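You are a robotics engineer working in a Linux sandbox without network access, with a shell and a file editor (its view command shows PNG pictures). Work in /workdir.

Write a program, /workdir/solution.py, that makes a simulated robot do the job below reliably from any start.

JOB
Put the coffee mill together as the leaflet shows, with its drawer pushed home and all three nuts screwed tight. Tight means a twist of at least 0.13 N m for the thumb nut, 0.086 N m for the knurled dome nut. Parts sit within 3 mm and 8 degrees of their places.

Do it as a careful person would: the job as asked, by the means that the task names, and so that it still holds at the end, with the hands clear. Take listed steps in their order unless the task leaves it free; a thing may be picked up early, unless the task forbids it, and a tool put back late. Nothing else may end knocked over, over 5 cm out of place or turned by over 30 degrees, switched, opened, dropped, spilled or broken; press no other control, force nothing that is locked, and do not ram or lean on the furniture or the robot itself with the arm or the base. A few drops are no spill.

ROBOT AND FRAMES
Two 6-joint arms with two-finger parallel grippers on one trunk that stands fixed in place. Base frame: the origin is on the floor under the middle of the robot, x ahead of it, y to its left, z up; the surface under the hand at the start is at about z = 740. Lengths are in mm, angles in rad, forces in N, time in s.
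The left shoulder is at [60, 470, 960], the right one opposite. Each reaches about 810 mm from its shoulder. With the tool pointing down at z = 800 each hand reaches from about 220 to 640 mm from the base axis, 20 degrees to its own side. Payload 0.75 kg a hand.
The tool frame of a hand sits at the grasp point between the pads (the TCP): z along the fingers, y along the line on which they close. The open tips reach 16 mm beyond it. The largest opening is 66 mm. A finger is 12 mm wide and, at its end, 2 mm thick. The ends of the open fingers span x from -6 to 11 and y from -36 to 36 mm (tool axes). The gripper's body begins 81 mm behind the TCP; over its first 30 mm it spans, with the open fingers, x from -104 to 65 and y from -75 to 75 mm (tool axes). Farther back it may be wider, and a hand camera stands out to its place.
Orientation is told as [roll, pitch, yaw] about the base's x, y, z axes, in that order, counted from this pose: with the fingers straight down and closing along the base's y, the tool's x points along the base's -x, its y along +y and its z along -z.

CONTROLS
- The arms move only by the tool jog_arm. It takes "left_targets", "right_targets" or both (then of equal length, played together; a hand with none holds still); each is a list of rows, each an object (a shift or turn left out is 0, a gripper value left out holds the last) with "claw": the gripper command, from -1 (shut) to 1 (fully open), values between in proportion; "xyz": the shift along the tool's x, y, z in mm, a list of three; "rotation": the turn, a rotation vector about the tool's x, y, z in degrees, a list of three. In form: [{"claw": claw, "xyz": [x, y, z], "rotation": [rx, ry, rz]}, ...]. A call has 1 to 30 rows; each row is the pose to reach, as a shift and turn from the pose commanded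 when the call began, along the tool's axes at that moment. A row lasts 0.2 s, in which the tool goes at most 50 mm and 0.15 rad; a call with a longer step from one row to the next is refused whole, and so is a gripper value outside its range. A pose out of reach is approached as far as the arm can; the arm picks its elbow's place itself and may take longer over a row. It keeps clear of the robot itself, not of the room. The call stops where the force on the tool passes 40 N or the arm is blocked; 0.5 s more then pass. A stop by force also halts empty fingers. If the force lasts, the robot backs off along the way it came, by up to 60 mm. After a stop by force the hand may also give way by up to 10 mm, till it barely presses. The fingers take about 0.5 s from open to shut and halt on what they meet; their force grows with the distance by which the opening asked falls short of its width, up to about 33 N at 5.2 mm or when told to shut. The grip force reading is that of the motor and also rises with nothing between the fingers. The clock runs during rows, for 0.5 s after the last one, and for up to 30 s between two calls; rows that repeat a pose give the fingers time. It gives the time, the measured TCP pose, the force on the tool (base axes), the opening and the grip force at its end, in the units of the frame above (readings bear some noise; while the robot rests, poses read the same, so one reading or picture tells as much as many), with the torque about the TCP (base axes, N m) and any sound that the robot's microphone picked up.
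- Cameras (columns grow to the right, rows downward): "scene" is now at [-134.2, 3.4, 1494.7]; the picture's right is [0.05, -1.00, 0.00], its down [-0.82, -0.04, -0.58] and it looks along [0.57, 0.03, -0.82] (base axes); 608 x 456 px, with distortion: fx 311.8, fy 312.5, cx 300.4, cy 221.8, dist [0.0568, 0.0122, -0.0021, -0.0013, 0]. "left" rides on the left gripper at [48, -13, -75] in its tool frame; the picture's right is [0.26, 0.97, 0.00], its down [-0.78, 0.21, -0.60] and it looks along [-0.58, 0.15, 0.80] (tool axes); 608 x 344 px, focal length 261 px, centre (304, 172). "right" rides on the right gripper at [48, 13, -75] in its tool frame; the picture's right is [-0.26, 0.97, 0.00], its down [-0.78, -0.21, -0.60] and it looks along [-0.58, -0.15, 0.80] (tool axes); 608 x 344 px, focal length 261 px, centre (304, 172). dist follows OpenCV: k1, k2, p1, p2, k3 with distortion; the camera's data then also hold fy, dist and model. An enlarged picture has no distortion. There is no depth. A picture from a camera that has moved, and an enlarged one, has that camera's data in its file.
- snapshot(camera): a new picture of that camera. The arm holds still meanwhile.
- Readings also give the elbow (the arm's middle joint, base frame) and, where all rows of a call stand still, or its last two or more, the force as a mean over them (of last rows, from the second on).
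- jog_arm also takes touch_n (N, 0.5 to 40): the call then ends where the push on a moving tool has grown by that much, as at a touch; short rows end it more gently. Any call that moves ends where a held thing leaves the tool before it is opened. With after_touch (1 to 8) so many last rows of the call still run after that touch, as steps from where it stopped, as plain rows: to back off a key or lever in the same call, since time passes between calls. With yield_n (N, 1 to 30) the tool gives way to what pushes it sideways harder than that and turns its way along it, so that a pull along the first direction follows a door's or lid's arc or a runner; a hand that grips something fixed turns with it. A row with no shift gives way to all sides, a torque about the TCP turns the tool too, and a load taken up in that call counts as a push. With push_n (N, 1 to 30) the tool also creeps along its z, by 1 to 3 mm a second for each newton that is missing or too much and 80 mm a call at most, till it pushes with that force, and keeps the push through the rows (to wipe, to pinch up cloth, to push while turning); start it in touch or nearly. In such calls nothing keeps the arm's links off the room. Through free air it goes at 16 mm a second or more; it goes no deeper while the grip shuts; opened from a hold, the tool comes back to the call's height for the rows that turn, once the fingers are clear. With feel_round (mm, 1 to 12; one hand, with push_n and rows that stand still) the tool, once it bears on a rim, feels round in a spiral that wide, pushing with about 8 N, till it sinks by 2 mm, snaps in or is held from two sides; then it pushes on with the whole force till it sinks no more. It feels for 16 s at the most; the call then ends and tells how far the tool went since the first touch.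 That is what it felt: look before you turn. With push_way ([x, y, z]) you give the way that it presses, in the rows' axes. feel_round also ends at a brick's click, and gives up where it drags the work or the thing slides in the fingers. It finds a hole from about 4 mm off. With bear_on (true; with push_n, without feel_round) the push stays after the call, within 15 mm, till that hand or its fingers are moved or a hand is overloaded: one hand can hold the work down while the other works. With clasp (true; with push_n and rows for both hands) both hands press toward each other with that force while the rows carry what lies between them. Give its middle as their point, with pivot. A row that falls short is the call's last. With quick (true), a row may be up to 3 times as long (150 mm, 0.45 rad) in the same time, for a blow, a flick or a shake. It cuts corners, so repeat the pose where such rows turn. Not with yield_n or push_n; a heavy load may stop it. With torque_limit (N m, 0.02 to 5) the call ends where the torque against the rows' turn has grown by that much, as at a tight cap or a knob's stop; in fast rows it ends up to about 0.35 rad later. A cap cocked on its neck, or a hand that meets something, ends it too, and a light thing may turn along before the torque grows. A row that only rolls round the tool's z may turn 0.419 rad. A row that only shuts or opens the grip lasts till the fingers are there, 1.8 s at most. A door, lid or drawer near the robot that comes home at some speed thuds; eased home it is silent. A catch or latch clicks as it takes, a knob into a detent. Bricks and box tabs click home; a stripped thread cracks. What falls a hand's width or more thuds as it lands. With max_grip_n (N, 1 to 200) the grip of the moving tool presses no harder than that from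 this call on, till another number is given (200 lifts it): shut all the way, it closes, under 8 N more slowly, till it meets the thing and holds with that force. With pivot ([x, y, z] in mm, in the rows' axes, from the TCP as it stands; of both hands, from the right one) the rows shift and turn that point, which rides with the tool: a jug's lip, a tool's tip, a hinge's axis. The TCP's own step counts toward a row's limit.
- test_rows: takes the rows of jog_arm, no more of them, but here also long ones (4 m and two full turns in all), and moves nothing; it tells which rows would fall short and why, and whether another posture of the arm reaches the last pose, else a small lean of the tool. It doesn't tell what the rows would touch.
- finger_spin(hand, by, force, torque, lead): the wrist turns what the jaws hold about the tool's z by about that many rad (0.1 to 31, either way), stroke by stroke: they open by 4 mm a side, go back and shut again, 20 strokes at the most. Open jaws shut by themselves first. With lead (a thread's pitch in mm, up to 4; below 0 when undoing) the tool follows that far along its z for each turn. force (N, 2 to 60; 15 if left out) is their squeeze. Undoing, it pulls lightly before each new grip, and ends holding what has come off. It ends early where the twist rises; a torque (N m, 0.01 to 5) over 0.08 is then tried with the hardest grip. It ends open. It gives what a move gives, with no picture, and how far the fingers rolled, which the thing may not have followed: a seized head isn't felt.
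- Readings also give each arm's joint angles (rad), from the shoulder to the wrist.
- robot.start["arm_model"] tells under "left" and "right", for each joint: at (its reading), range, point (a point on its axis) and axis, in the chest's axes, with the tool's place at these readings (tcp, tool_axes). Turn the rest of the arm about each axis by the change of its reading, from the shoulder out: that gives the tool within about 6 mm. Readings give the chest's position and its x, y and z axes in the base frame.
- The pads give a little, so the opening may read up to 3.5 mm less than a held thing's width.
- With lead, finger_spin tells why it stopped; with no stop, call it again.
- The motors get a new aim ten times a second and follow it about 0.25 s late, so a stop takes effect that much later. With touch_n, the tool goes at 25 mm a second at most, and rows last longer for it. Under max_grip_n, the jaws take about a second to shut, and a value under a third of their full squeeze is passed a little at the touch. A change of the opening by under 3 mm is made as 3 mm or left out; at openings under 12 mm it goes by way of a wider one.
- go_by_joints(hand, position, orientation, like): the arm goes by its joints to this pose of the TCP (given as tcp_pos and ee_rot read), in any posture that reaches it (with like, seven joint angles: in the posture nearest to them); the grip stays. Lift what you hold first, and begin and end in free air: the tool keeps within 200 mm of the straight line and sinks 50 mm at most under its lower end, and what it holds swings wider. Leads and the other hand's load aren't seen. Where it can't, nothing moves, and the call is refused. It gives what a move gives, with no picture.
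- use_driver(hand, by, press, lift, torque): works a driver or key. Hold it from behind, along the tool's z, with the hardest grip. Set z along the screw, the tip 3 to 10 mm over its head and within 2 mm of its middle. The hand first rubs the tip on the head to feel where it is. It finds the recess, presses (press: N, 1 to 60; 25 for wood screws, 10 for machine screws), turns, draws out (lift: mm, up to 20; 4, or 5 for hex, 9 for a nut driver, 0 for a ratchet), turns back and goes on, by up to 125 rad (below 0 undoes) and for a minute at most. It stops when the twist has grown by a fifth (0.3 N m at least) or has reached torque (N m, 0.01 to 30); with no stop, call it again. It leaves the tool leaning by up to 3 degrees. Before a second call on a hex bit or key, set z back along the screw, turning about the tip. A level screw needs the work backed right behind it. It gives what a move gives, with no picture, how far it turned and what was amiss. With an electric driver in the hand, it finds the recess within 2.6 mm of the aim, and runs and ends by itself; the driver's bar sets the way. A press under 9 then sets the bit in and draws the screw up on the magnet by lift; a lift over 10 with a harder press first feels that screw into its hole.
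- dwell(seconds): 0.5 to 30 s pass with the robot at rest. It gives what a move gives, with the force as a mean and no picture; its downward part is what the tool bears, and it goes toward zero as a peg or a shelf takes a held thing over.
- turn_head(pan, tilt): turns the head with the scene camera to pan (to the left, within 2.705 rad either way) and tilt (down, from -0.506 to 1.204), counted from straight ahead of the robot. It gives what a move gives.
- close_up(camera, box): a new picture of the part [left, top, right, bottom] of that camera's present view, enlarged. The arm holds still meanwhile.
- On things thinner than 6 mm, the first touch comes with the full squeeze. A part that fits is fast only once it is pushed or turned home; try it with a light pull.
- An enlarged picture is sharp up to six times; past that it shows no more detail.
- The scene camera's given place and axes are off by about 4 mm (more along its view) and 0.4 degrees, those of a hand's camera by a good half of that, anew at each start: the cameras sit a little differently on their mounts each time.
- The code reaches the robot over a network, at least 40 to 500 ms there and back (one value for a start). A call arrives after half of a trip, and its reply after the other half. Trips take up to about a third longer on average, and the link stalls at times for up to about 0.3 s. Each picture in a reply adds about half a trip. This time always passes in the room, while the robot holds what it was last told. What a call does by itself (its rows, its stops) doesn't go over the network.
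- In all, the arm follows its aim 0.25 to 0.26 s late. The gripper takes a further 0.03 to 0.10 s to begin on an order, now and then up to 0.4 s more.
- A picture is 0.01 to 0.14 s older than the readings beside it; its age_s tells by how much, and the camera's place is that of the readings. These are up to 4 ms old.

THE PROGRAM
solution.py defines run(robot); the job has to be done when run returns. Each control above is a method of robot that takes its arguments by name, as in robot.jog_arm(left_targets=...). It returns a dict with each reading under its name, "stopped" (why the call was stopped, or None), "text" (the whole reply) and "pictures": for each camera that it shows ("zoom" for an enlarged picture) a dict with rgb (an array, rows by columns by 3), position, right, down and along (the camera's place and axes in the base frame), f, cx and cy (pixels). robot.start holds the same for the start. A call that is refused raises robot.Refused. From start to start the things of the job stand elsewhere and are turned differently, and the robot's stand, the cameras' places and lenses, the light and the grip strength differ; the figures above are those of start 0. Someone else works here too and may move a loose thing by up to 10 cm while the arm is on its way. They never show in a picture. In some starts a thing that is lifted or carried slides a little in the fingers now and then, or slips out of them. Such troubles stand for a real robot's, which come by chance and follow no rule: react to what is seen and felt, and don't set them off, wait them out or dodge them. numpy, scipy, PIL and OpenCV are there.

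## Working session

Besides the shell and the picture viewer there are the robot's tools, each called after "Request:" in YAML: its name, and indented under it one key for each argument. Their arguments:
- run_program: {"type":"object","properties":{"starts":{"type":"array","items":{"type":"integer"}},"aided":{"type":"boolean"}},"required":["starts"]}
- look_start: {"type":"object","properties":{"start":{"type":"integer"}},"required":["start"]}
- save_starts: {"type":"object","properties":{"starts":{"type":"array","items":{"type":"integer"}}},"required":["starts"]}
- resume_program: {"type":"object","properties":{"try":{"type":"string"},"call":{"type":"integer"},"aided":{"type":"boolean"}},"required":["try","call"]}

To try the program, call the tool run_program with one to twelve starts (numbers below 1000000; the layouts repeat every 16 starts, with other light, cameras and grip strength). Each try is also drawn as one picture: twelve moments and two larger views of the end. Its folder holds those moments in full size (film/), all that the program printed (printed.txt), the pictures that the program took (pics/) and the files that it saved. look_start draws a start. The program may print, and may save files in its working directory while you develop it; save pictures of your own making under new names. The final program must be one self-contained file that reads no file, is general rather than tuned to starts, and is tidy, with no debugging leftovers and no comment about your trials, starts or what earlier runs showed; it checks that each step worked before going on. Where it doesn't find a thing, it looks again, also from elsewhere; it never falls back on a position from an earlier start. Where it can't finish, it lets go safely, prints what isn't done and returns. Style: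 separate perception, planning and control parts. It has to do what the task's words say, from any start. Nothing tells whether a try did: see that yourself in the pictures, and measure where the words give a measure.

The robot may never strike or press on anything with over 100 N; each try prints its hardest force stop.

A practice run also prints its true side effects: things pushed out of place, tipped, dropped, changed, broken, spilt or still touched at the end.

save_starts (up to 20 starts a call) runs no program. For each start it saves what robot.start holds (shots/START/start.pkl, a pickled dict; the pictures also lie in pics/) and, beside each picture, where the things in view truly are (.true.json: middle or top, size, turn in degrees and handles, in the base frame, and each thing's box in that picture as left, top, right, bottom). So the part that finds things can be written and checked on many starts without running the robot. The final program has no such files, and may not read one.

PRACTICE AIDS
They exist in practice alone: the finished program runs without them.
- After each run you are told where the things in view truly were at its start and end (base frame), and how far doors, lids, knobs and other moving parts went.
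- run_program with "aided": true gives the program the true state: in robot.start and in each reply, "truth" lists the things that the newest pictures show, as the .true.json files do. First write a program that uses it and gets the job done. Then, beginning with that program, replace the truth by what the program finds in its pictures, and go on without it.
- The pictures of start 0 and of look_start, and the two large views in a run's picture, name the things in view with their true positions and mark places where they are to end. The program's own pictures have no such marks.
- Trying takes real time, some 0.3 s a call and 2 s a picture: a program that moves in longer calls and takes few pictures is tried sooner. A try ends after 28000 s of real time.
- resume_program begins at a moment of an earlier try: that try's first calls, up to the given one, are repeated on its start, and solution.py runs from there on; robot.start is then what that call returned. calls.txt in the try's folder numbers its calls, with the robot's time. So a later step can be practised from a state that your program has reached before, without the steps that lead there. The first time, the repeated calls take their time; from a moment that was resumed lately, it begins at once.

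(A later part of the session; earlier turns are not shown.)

Request:
run_program:
  starts: [0]
  aided: true

```text
start 0: the program ran to its end; ended at 13 s after 15 calls; force stops 0; side effects: none; picture: runs/003_start0/film.png
truly, at the start (base frame, mm): coffee mill box middle [440.0, 120.0, 791.0], turned -164.0 degrees; mill drawer middle [534.0, 431.0, 768.0], turned 68.0 degrees; ring burr middle [410.0, 258.0, 759.0], turned 86.0 degrees; burr spindle middle [613.0, 280.0, 804.0], turned -93.0 degrees; mill hopper middle [613.0, -136.0, 776.0], turned 80.0 degrees; mill crank middle [460.0, -106.0, 768.0], turned -90.0 degrees; thumb nut middle [428.0, -28.0, 758.0], turned -35.0 degrees; thumb nut middle [525.0, -39.0, 758.0], turned -108.0 degrees; knurled dome nut middle [492.0, -208.0, 760.0], turned 148.0 degrees; hopper board middle [545.0, -105.0, 745.0], turned -90.0 degrees
truly, at the end (base frame, mm): coffee mill box middle [440.0, 120.0, 791.0], turned -164.0 degrees; mill drawer middle [534.0, 431.0, 768.0], turned 68.0 degrees; ring burr middle [410.0, 258.0, 759.0], turned 86.0 degrees; burr spindle middle [613.0, 280.0, 804.0], turned -93.0 degrees; mill hopper middle [613.0, -136.0, 776.0], turned 80.0 degrees; mill crank middle [460.0, -106.0, 768.0], turned -90.0 degrees; thumb nut middle [428.0, -28.0, 758.0], turned -35.0 degrees; thumb nut middle [525.0, -39.0, 758.0], turned -108.0 degrees; knurled dome nut middle [492.0, -208.0, 760.0], turned 148.0 degrees; burr board middle [545.0, 328.0, 752.0], turned -93.0 degrees
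7]
left_gripper_width: 65.9
left_grip_force: 0.0
left_joint angles: [0.29, -0.344, 0.0, 1.97, 0.0, 1.534, 0.291]
left_elbow: [17.2, 483.1, 1263.2]
right_tcp_pos: [327.0, -133.2, 1043.7]
right_ee_rot: [-0.016, 0.014, 0.005]
right_wrist_force: [0.6, 0.3, 0.5]
right_ft_torque: [-0.02, 0.12, 0.06]
right_gripper_width: 65.9
right_grip_force: 0.0
right_joint angles: [0.901, 0.258, 0.0, 1.283, 0.0, 1.621, 0.895]
right_elbow: [143.0, -365.2, 1235.2]
chest position: [-0.0, -0.0, 959.9]
chest axes: [[1.0, 0.0001, 0.0], [-0.0001, 1.0, 0.0], [0.0, 0.0, 1.0]]
head pan, tilt: [0.047, 0.958]
time_s: 3.8
left_tcp_pos: [300.1, 399.1, 1045.6]
left_ee_rot: [0.007, 0.018, 0.002]
left_wrist_force: [4.5, -2.8, 3.0]
left_ft_torque: [0.06, 0.03, 0.09]
left_gripper_width: 65.9
left_grip_force: 0.0
left_joint angles: [0.288, -0.346, 0.0, 1.972, 0.0, 1.534, 0.288]
left_elbow: [16.0, 482.9, 1262.1]
right_tcp_pos: [300.3, -398.3, 1046.6]
right_ee_rot: [-0.004, 0.014, 0.004]
right_wrist_force: [6.2, 2.8, 2.8]
right_ft_torque: [-0.04, 0.1, -0.12]
right_gripper_width: 65.9
right_grip_force: 0.0
right_joint angles: [0.29, -0.347, 0.0, 1.972, 0.0, 1.531, 0.286]
right_elbow: [16.0, -483.0, 1262.0]
chest position: [-0.0, -0.0, 959.9]
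chest axes: [[1.0, -0.0001, 0.0], [0.0001, 1.0, 0.0], [0.0, 0.0, 1.0]]
head pan, tilt: [0.047, 0.958]
taken
dict_keys(['stopped', 'text', 'taken', 'truth', 'pictures'])
3.83 times; it has an f, cx and cy of its own
{'position': array([-134.2,    3.4, 1494.7]), 'right': array([ 0.0468, -0.9989,  0.    ]), 'down': array([-0.8171, -0.0383, -0.5752]), 'along': array([ 0.5746,  0.0269, -0.818 ]), 'f': 1193.1, 'cx': 324.0, 'cy': 683.0, 'age_s': 0.044, 'rgb': (454, 608, 3)}
time_s: 12.9
left_tcp_pos: [300.0, 399.6, 1037.3]
left_ee_rot: [0.005, 0.014, 0.002]
left_wrist_force: [4.0, -2.8, 3.4]
left_ft_torque: [0.07, 0.06, 0.12]
left_gripper_width: 65.9
left_grip_force: 0.1
left_joint angles: [0.286, -0.347, 0.0, 2.002, 0.0, 1.501, 0.286]
left_elbow: [16.0, 482.9, 1262.1]
right_tcp_pos: [299.4, -398.9, 1045.2]
right_ee_rot: [-0.004, 0.016, 0.004]
right_wrist_force: [2.2, 1.8, 2.2]
right_ft_torque: [-0.04, 0.08, -0.11]
right_gripper_width: 65.9
right_grip_force: 0.1
right_joint angles: [0.288, -0.349, 0.0, 1.977, 0.0, 1.529, 0.284]
right_elbow: [14.9, -483.0, 1262.1]
left joints allow a turn about the tool's z of: [3.316, -2.618]
chest position: [-0.0, -0.0, 959.9]
chest axes: [[1.0, 0.0, 0.0], [0.0, 1.0, 0.0], [0.0, 0.0, 1.0]]
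head pan, tilt: [0.047, 0.958] dict_keys([])
```

```bash
cd /workdir && ls -R runs/003_start0; head -c 1500 runs/003_start0/printed.txt; cat runs/003_start0/calls.txt; cat > mont.py <<'EOF'
import sys
from PIL import Image, ImageDraw
def mont(files,out,cols=2,scale=1.0,label=True):
    ims=[Image.open(f).convert('RGB') for f in files]
    ims=[i.resize((int(i.width*scale),int(i.height*scale)),Image.LANCZOS) for i in ims]
    w=max(i.width for i in ims);h=max(i.height for i in ims)
    W=Image.new('RGB',(w*cols,h*((len(ims)+cols-1)//cols)))
    for k,i in enumerate(ims):
        if label: ImageDraw.Draw(i).text((2,2),files[k].split('/')[-1][:-4],fill=(255,0,255))
        W.paste(i,((k%cols)*w,(k//cols)*h))
    W.save(out)
if __name__=='__main__':
    mont(sys.argv[4:],sys.argv[1],int(sys.argv[2]),float(sys.argv[3]))
EOF
```

```text
runs/003_start0:
calls.txt
film
film.png
pics
printed.txt
solution.py

runs/003_start0/film:
00_0s.png
01_0s.png
02_4s.png
03_4s.png
04_4s.png
05_4s.png
06_10s.png
07_10s.png
08_10s.png
09_10s.png
10_13s.png
11_13s.png

runs/003_start0/pics:
000_left.json
000_left.png
000_right.json
000_right.png
000_scene.json
000_scene.png
003_scene.json
003_scene.png
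004_zoom.json
004_zoom.png
005_zoom.json
005_zoom.png
006_zoom.json
006_zoom.png
007_zoom.json
007_zoom.png
008_zoom.json
008_zoom.png
009_zoom.json
009_zoom.png
010_zoom.json
010_zoom.png
011_zoom.json
011_zoom.png
012_zoom.json
012_zoom.png
014_zoom.json
014_zoom.png
015_zoom.json
015_zoom.png
/workdir/runs/003_start0 ['.link', 'solution.py', 'printed.txt', 'pics'] True
['Refused', 'start']
dict_keys(['stopped', 'text', 'time_s', 'left_tcp_pos', 'left_ee_rot', 'left_wrist_force', 'left_ft_torque', 'left_gripper_width', 'left_grip_force', 'left_joint angles', 'left_elbow', 'right_tcp_pos', 'right_ee_rot', 'right_wrist_force', 'right_ft_torque', 'right_gripper_width', 'right_grip_force', 'right_joint angles', 'right_elbow', 'chest position', 'chest axes', 'head pan, tilt', 'truth', 'pictures', 'arm_model'])
[{'name': 'coffee mill box', 'centre': [440.0, 120.0, 791.0], 'size': [140.0, 140.0, 103.0], 'yaw': -164.0, 'tilt': 0, 'foot_top_z': [740.0, 843.0]}, {'name': 'mill drawer', 'centre': [534.0, 431.0, 768.0], 'size': [58.0, 114.0, 39.0], 'yaw': 68.0, 'tilt': 12, 'foot_top_z': [740.0, 797.0]}, {'name': 'ring burr', 'centre': [410.0, 258.0, 759.0], 'size': [44.0, 51.0, 24.0], 'yaw': 86.0, 'tilt': 18, 'foot_top_z': [740.0, 778.0]}, {'name': 'burr spindle', 'centre': [613.0, 280.0, 804.0], 'size': [26.0, 25.0, 108.0], 'yaw': -93.0, 'tilt': 0, 'foot_top_z': [750.0, 857.0]}, {'name': 'mill hopper', 'centre': [613.0, -136.0, 776.0], 'size': [169.0, 85.0, 52.0], 'yaw': 80.0, 'tilt': 0, 'foot_top_z': [750.0, 802.0]}, {'name': 'mill crank', 'centre': [460.0, -106.0, 768.0], 'size': [101.0, 23.0, 36.0], 'yaw': -90.0, 'tilt': 0, 'foot_top_z': [750.0, 786.0]}, {'name': 'thumb nut', 'centre': [428.0, -28.0, 758.0], 'size': [20.0, 20.0, 16.0], 'yaw': -35.0, 'tilt': 0, 'foot_top_z'1 1.8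 s go_by_joints
2 3.8 s go_by_joints
3 4.3 s snapshot
4 5.0 s close_up
5 5.6 s close_up
6 6.1 s close_up
7 6.8 s close_up
8 7.4 s close_up
9 8.0 s close_up
10 8.6 s close_up
11 9.3 s close_up
12 9.9 s close_up
13 10.7 s close_up
14 11.5 s close_up
15 12.9 s jog_arm
```

```bash
cd /workdir && P=runs/003_start0/pics; python3 mont.py pics/a.png 2 1.3 $P/005_zoom.png $P/006_zoom.png $P/007_zoom.png $P/008_zoom.png;  python3 mont.py pics/b.png 3 1 $P/009_zoom.png $P/01*_zoom.png
```

```text
(no output)
```

View /workdir/pics/a.png

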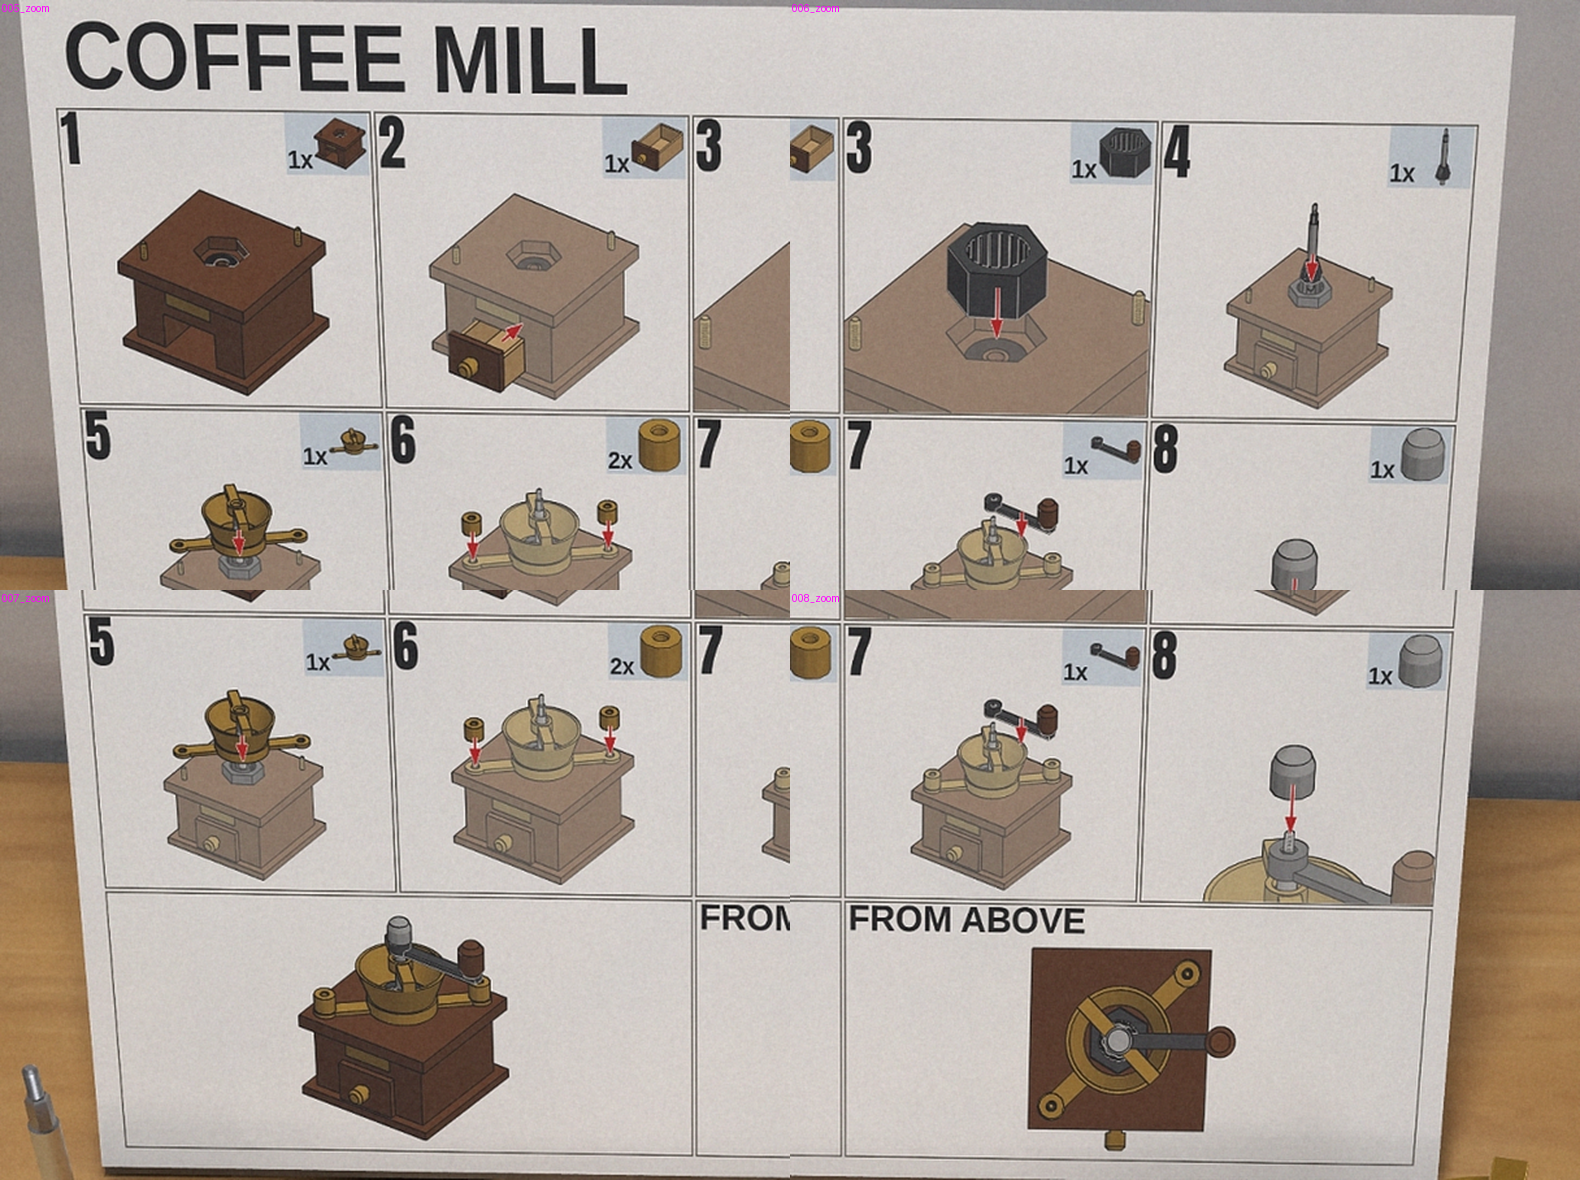

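View /workdir/pics/b.png

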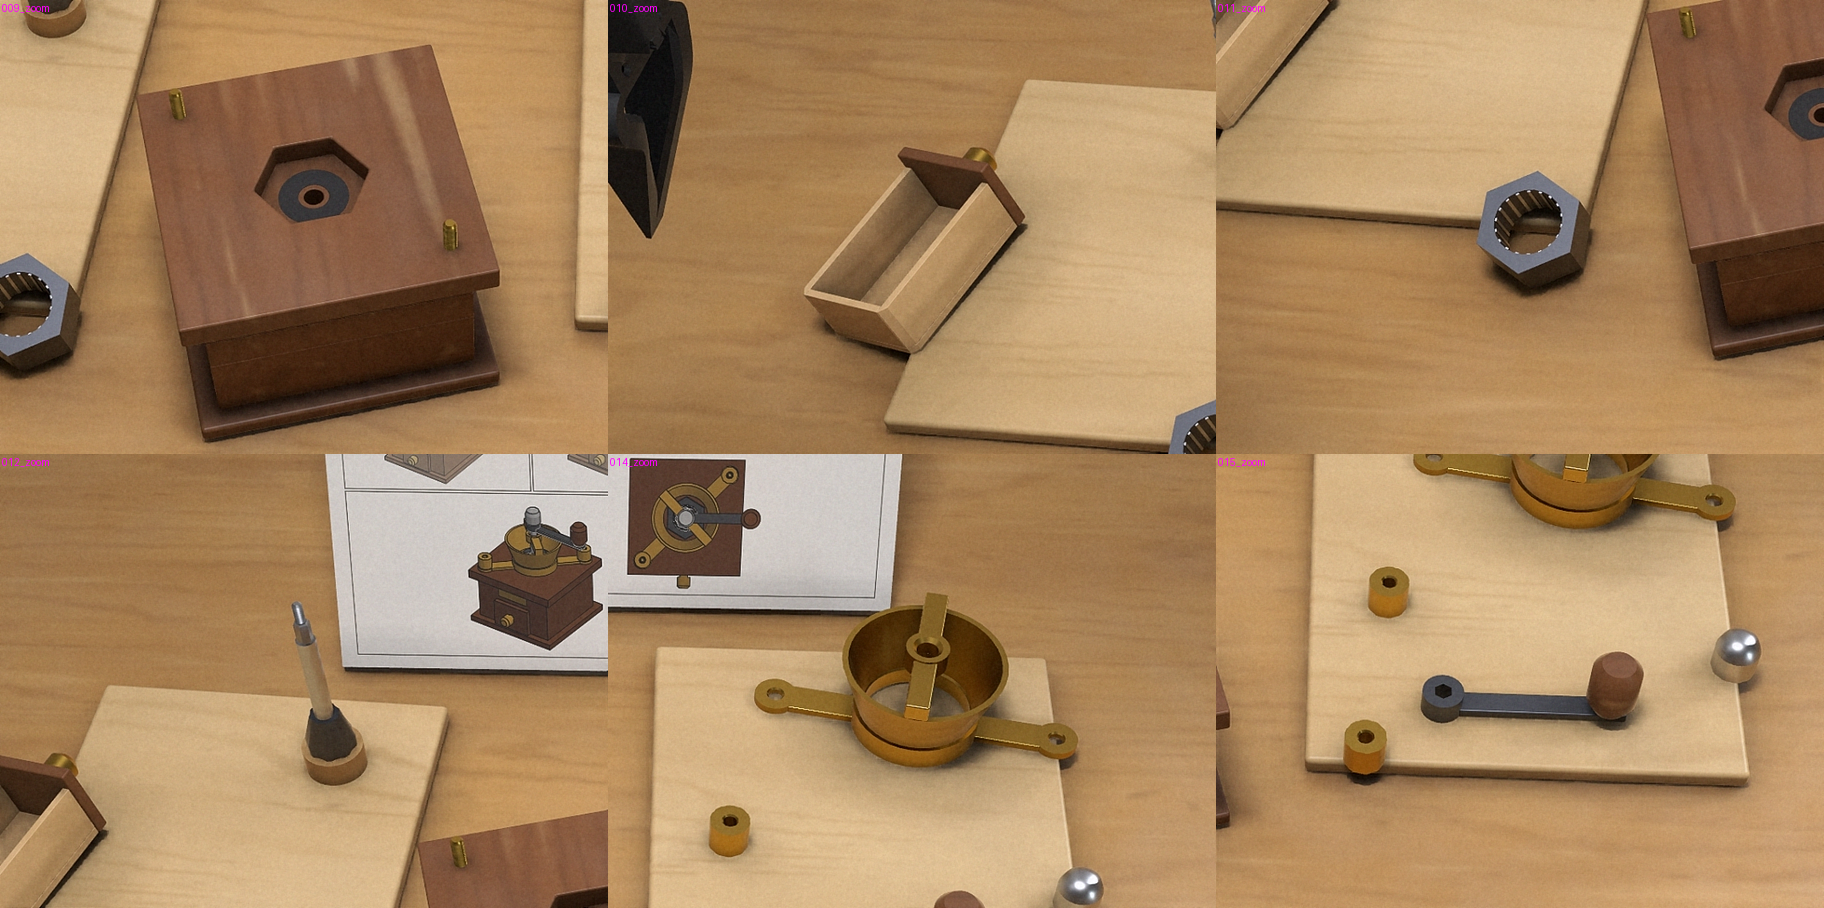

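View /workdir/runs/003_start0/film.png

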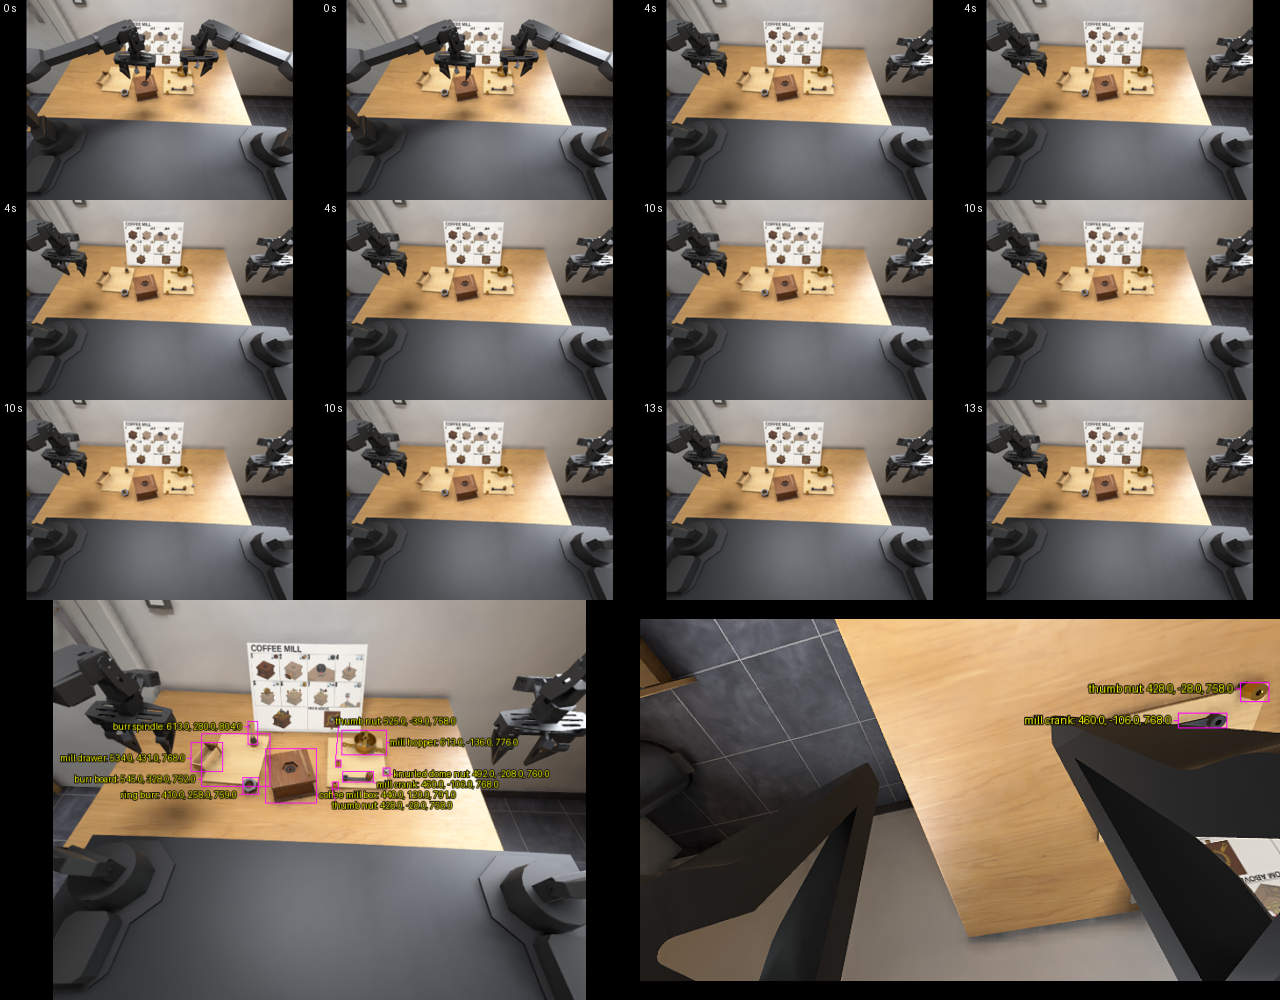

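```bash
mkdir -p /workdir/dev && cd /workdir && cat > dev/base.py <<'EOF'
import numpy as np, os, time, pickle, json
from scipy.spatial.transform import Rotation as Rot
np.set_printoptions(precision=2,suppress=True,linewidth=200)
R0=np.diag([-1.,1,-1])
def rot_of(e): return Rot.from_euler('xyz',e).as_matrix()@R0
def rpy_of(R): return Rot.from_matrix(R@R0).as_euler('xyz')
def rv(v): return Rot.from_rotvec(v).as_matrix()
def logr(R): return Rot.from_matrix(R).as_rotvec()
def Rz(a): return rv([0,0,np.radians(a)])
def Ry(a): return rv([0,np.radians(a),0])
def Rx(a): return rv([np.radians(a),0,0])
def proj(pic,P):
    d=np.asarray(P,float)-pic['position']; z=d@pic['along']
    x=d@pic['right']/z; y=d@pic['down']/z
    if 'dist' in pic:
        k1,k2,p1,p2,k3=pic['dist']; r=x*x+y*y; g=1+k1*r+k2*r*r+k3*r**3
        x,y=x*g+2*p1*x*y+p2*(r+2*x*x), y*g+p1*(r+2*y*y)+2*p2*x*y
    return np.stack([pic['cx']+pic['f']*x,pic['cy']+pic.get('fy',pic['f'])*y],-1)
CAM={'left':np.array([48,-13,-75.]),'right':np.array([48,13,-75.])}
ALONG={'left':np.array([-.58,.15,.8]),'right':np.array([-.58,-.15,.8])}
class Bot:
    def __init__(s,robot):
        s.r=robot; s.last=robot.start; s.log=[]; s.n=0; s.truth=robot.start.get('truth')
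    def call(s,name,**k):
        r=getattr(s.r,name)(**k); s.n+=1
        if 'left_tcp_pos' in r: s.last=r
        if r.get('truth'): s.truth=r['truth']
        s.log.append((name,k,r,{a:b for a,b in s.last.items() if a not in('pictures','text','truth')}))
        return r
    def save(s,f='log.pkl'): pickle.dump((s.r.start,s.log),open(f,'wb'))
    def pose(s,h): return np.array(s.last[h+'_tcp_pos']),rot_of(s.last[h+'_ee_rot'])
    def thing(s,n,i=0): return [t for t in s.truth if t['name']==n][i]
    def go(s,h,p,R): return s.call('go_by_joints',hand=h,position=[float(a) for a in p],orientation=[float(a) for a in rpy_of(R)])
    def jog(s,h,dp=(0,0,0),dr=(0,0,0),step=30,claw=None,hold=0,n=None,**k):
        p,R=s.pose(h); d=R.T@np.array(dp,float); w=R.T@np.array(dr,float)
        if n is None: n=max(1,int(np.ceil(max(np.linalg.norm(d)/step,np.linalg.norm(w)/0.12))))
        rows=[{'xyz':list(map(float,d*(i+1)/n)),'rotation':list(map(float,np.degrees(w*(i+1)/n)))} for i in range(n)]
        rows+= [dict(rows[-1]) for _ in range(hold)]
        if claw is not None:
            for r in rows: r['claw']=claw
        return s.call('jog_arm',**{h+'_targets':rows},**k)
    def to(s,h,p,R,**k):
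        p0,R1=s.pose(h); return s.jog(h,np.array(p)-p0,logr(R@R1.T),**k)
    def snap(s,c): return s.call('snapshot',camera=c)['pictures'][c]
    def zoom(s,c,box): return s.call('close_up',camera=c,box=[int(round(b)) for b in box])['pictures']['zoom']
def view_pose(h,target,R,dist):
    return np.array(target,float)-R@(CAM[h]+dist*ALONG[h])
EOF
cat > solution.py <<'EOF'
import sys; sys.path.insert(0,'/workdir/dev')
from base import *
def run(robot):
    b=Bot(robot)
    t0=time.time()
    b.go('right',[300,-400,1050],R0)
    def look(h,P,R,dist,size,full=False):
        p=view_pose(h,P,R,dist)
        try:
            q,Q=b.pose(h)
            if q[2]<960: b.jog(h,[0,0,960-q[2]])
            b.go(h,[p[0],p[1],max(p[2],960)],R)
            if p[2]<960: b.jog(h,[0,0,p[2]-960])
        except robot.Refused as e:
            print('refused',P,p,e); return
        if full: b.snap(h)
        w=size*261/dist/2
        w=max(w,28.7)
        b.zoom(h,[max(0,304-w*1.767),max(0,172-w),min(608,304+w*1.767),min(344,172+w)])
        print(b.n,h,P,p,time.time()-t0)
    box=[520,8,800]
    look('left',box,Rz(0)@Ry(-15),300,220,True)
    look('left',box,Rz(-45)@Ry(15),300,220)
    look('left',box,Rz(-90)@Ry(0),300,220)
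    look('left',box,Rz(0)@Ry(30),260,200)
    look('left',[520,8,825],Rz(0)@Ry(10),170,70)
    for R in (Rz(-20),Rz(-90)@Ry(10),Rz(30)@Ry(30)):
        look('left',[459,285,769],R,220,140)
    for R in (Rz(-20),Rz(-20)@Ry(30)):
        look('left',[562,181,762],R,240,70)
    for R in (Rz(-20)@Ry(-25),Rz(-80)@Ry(-15)):
        look('left',[626,194,804],R,220,130)
        b.zoom('left',[254,90,355,147])
    b.jog('left',[0,0,60]); b.go('left',[300,400,1050],R0)
    for R in (Rz(0)@Ry(-20),Rz(70),Rz(0)@Ry(30)):
        look('right',[613,-192,776],R,280,150)
    for R in (Rz(0)@Ry(-20),Rz(70),Rz(0)@Ry(30)):
        look('right',[472,-266,768],R,220,90)
    for P in ([476,-138,758],[401,-288,750]):
      for R in (Rz(0)@Ry(-15),Rz(0)@Ry(25)):
        look('right',P,R,220,50)
    b.save()
EOF
```

```text
(no output)
```

Request:
run_program:
  starts: [6]
  aided: true

```text
start 6: the program ran to its end; ended at 18 s after 27 calls; force stops 0; side effects: none; picture: runs/004_start6/film.png
truly, at the start (base frame, mm): coffee mill box middle [520.0, 8.0, 791.0], turned -92.0 degrees; mill drawer middle [459.0, 285.0, 769.0], turned -27.0 degrees; ring burr middle [562.0, 181.0, 762.0], turned 32.0 degrees; burr spindle middle [626.0, 194.0, 804.0], turned -86.0 degrees; mill hopper middle [613.0, -192.0, 776.0], turned 100.0 degrees; mill crank middle [472.0, -266.0, 768.0], turned 86.0 degrees; thumb nut middle [521.0, -129.0, 758.0], turned 50.0 degrees; thumb nut middle [476.0, -138.0, 758.0], turned -129.0 degrees; knurled dome nut middle [401.0, -288.0, 750.0], turned 174.0 degrees; hopper board middle [545.0, -205.0, 745.0], turned -90.0 degrees; burr board middle [554.0, 235.0, 752.0], turned -86.0 degrees
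truly, at the end (base frame, mm): coffee mill box middle [520.0, 8.0, 791.0], turned -92.0 degrees; mill drawer middle [459.0, 285.0, 769.0], turned -27.0 degrees; ring burr middle [562.0, 181.0, 762.0], turned 32.0 degrees; burr spindle middle [626.0, 194.0, 804.0], turned -86.0 degrees; mill hopper middle [613.0, -192.0, 776.0], turned 100.0 degrees; mill crank middle [472.0, -266.0, 768.0], turned 86.0 degrees; thumb nut middle [521.0, -129.0, 758.0], turned 50.0 degrees; thumb nut middle [476.0, -138.0, 758.0], turned -129.0 degrees; knurled dome nut middle [401.0, -288.0, 750.0], turned 174.0 degrees; burr board middle [554.0, 235.0, 752.0], turned -86.0 degrees; hopper board middle [545.0, -205.0, 745.0], turned -90.0 degrees
refused [520, 8, 800] [684.41 -24.   673.23] it found no way there; nothing moved
refused [520, 8, 800] [553.24 -70.49 608.01] it found no way there; nothing moved
refused [520, 8, 800] [ 488. -118.  635.] it found no way there; nothing moved
refused [520, 8, 800] [542.53 -18.   633.42] it found no way there; nothing moved
refused [520, 8, 825] [559.24  -4.5  756.14] it found no way there; nothing moved
refused [459, 285, 769] [526.96 238.98 668.  ] it found no way there; nothing moved
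refused [459, 285, 769] [439.   224.15 655.71] it found no way there; nothing moved
refused [459, 285, 769] [484.97 276.9  641.73] it found no way there; nothing moved
refused [562, 181, 762] [639.83 128.19 645.  ] it found no way there; nothing moved
refused [562, 181, 762] [573.38 152.38 615.08] it found no way there; nothing moved
refused [626, 194, 804] [727.06 135.93 746.1 ] it found no way there; nothing moved
refused [626, 194, 804] [624.19  89.06 727.04] it found no way there; nothing moved
refused [613, -192, 776] [ 771.46 -163.    675.11] it found no way there; nothing moved
refused [613, -192, 776] [624.88 -74.58 627.  ] it found no way there; nothing moved
refused [613, -192, 776] [ 637.57 -163.    589.76] it found no way there; nothing moved
refused [472, -266, 768] [ 581.34 -246.    700.32] it found no way there; nothing moved
refused [472, -266, 768] [ 480.43 -184.36  667.  ] it found no way there; nothing moved
refused [472, -266, 768] [ 490.44 -246.    640.73] it found no way there; nothing moved
refused [476, -138, 758] [ 579.03 -118.    681.04] it found no way there; nothing moved
refused [476, -138, 758] [ 505.46 -118.    632.82] it found no way there; nothing moved
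refused [401, -288, 750] [ 504.03 -268.    673.04] it found no way there; nothing moved
refused [401, -288, 750] [ 430.46 -268.    624.82] it found no way there; nothing moved
```

```bash
cd /workdir && sed -i 's/        p=view_pose(h,P,R,dist)/        R=R@R0; p=view_pose(h,P,R,dist)/' solution.py && python3 -c "
import sys; sys.path.insert(0,'dev')
from base import *
print(Ry(30)@R0@ALONG['left'], Ry(30)@R0@[0,0,1])"
```

```text
[ 0.1   0.15 -0.98] [-0.5   0.   -0.87]
```

Request:
run_program:
  starts: [6]
  aided: true

```text
start 6: the program ran to its end; ended at 107 s after 77 calls; force stops 0; side effects: none; picture: runs/005_start6/film.png
truly, at the start (base frame, mm): coffee mill box middle [520.0, 8.0, 791.0], turned -92.0 degrees; mill drawer middle [459.0, 285.0, 769.0], turned -27.0 degrees; ring burr middle [562.0, 181.0, 762.0], turned 32.0 degrees; burr spindle middle [626.0, 194.0, 804.0], turned -86.0 degrees; mill hopper middle [613.0, -192.0, 776.0], turned 100.0 degrees; mill crank middle [472.0, -266.0, 768.0], turned 86.0 degrees; thumb nut middle [521.0, -129.0, 758.0], turned 50.0 degrees; thumb nut middle [476.0, -138.0, 758.0], turned -129.0 degrees; knurled dome nut middle [401.0, -288.0, 750.0], turned 174.0 degrees; hopper board middle [545.0, -205.0, 745.0], turned -90.0 degrees; burr board middle [554.0, 235.0, 752.0], turned -86.0 degrees
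truly, at the end (base frame, mm): coffee mill box middle [520.0, 8.0, 791.0], turned -92.0 degrees; mill drawer middle [459.0, 285.0, 769.0], turned -27.0 degrees; ring burr middle [562.0, 181.0, 762.0], turned 32.0 degrees; burr spindle middle [626.0, 194.0, 804.0], turned -86.0 degrees; mill hopper middle [613.0, -192.0, 776.0], turned 100.0 degrees; mill crank middle [472.0, -266.0, 768.0], turned 86.0 degrees; thumb nut middle [521.0, -129.0, 758.0], turned 50.0 degrees; thumb nut middle [476.0, -138.0, 758.0], turned -129.0 degrees; knurled dome nut middle [401.0, -288.0, 750.0], turned 174.0 degrees; hopper board middle [545.0, -205.0, 745.0], turned -90.0 degrees; burr board middle [554.0, 235.0, 752.0], turned -86.0 degrees
truly, parts that move: light switch rocker turns from -7 (shut) to 7 (open) degrees: -7 at the start, -7 to -7 on the way, -7 at the end
5 left [520, 8, 800] [355.59 -24.   926.77] 7.4244608879089355
refused [520, 8, 800] [441.51  41.24 991.99] it found no way there; nothing moved
9 left [520, 8, 800] [488. 134. 965.] 14.320652723312378
refused [520, 8, 800] [497.47 -18.   966.58] it found no way there; nothing moved
refused [520, 8, 825] [480.76  -4.5  893.86] it found no way there; nothing moved
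13 left [459, 285, 769] [377.36 293.43 870.  ] 23.37552046775818
17 left [459, 285, 769] [439.   345.85 882.29] 31.03945755958557
21 left [459, 285, 769] [453.03 258.46 896.27] 38.97768235206604
25 left [562, 181, 762] [468.43 190.58 879.  ] 46.83170437812805
refused [562, 181, 762] [534.89 166.39 908.92] it found no way there; nothing moved
30 left [626, 194, 804] [511.26 214.48 861.9 ] 57.3479790687561
35 left [626, 194, 804] [588.41 291.99 880.96] 67.50183987617493
41 right [613, -192, 776] [ 454.54 -163.    876.89] 80.17782092094421
45 right [613, -192, 776] [ 546.62 -289.58  925.  ] 88.9361879825592
refused [613, -192, 776] [ 588.43 -163.    962.24] it found no way there; nothing moved
50 right [472, -266, 768] [ 362.66 -246.    835.68] 99.04674553871155
54 right [472, -266, 768] [ 425.98 -333.96  869.  ] 106.86255478858948
58 right [472, -266, 768] [ 453.56 -246.    895.27] 116.18034839630127
62 right [476, -138, 758] [ 372.97 -118.    834.96] 124.15571856498718
refused [476, -138, 758] [ 446.54 -118.    883.18] it found no way there; nothing moved
67 right [401, -288, 750] [ 297.97 -268.    826.96] 135.01302909851074
71 right [401, -288, 750] [ 371.54 -268.    875.18] 143.10404348373413
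```

```bash
cd /workdir; P=runs/005_start6/pics; ls $P/*.png | tr '\n' ' '; python3 mont.py pics/a.png 3 1 $(ls $P/*.png | tail -n +4 | head -12);  python3 mont.py pics/b.png 3 1 $(ls $P/*.png | tail -n +16)
```

```text
runs/005_start6/pics/000_left.png runs/005_start6/pics/000_right.png runs/005_start6/pics/000_scene.png runs/005_start6/pics/004_left.png runs/005_start6/pics/006_zoom.png runs/005_start6/pics/012_zoom.png runs/005_start6/pics/019_zoom.png runs/005_start6/pics/024_zoom.png runs/005_start6/pics/029_zoom.png runs/005_start6/pics/034_zoom.png runs/005_start6/pics/041_zoom.png runs/005_start6/pics/042_zoom.png runs/005_start6/pics/047_zoom.png runs/005_start6/pics/048_zoom.png runs/005_start6/pics/055_zoom.png runs/005_start6/pics/060_zoom.png runs/005_start6/pics/067_zoom.png runs/005_start6/pics/072_zoom.png runs/005_start6/pics/077_zoom.png runs/005_start6/pics/082_zoom.png runs/005_start6/pics/089_zoom.png runs/005_start6/pics/095_zoom.png 
```

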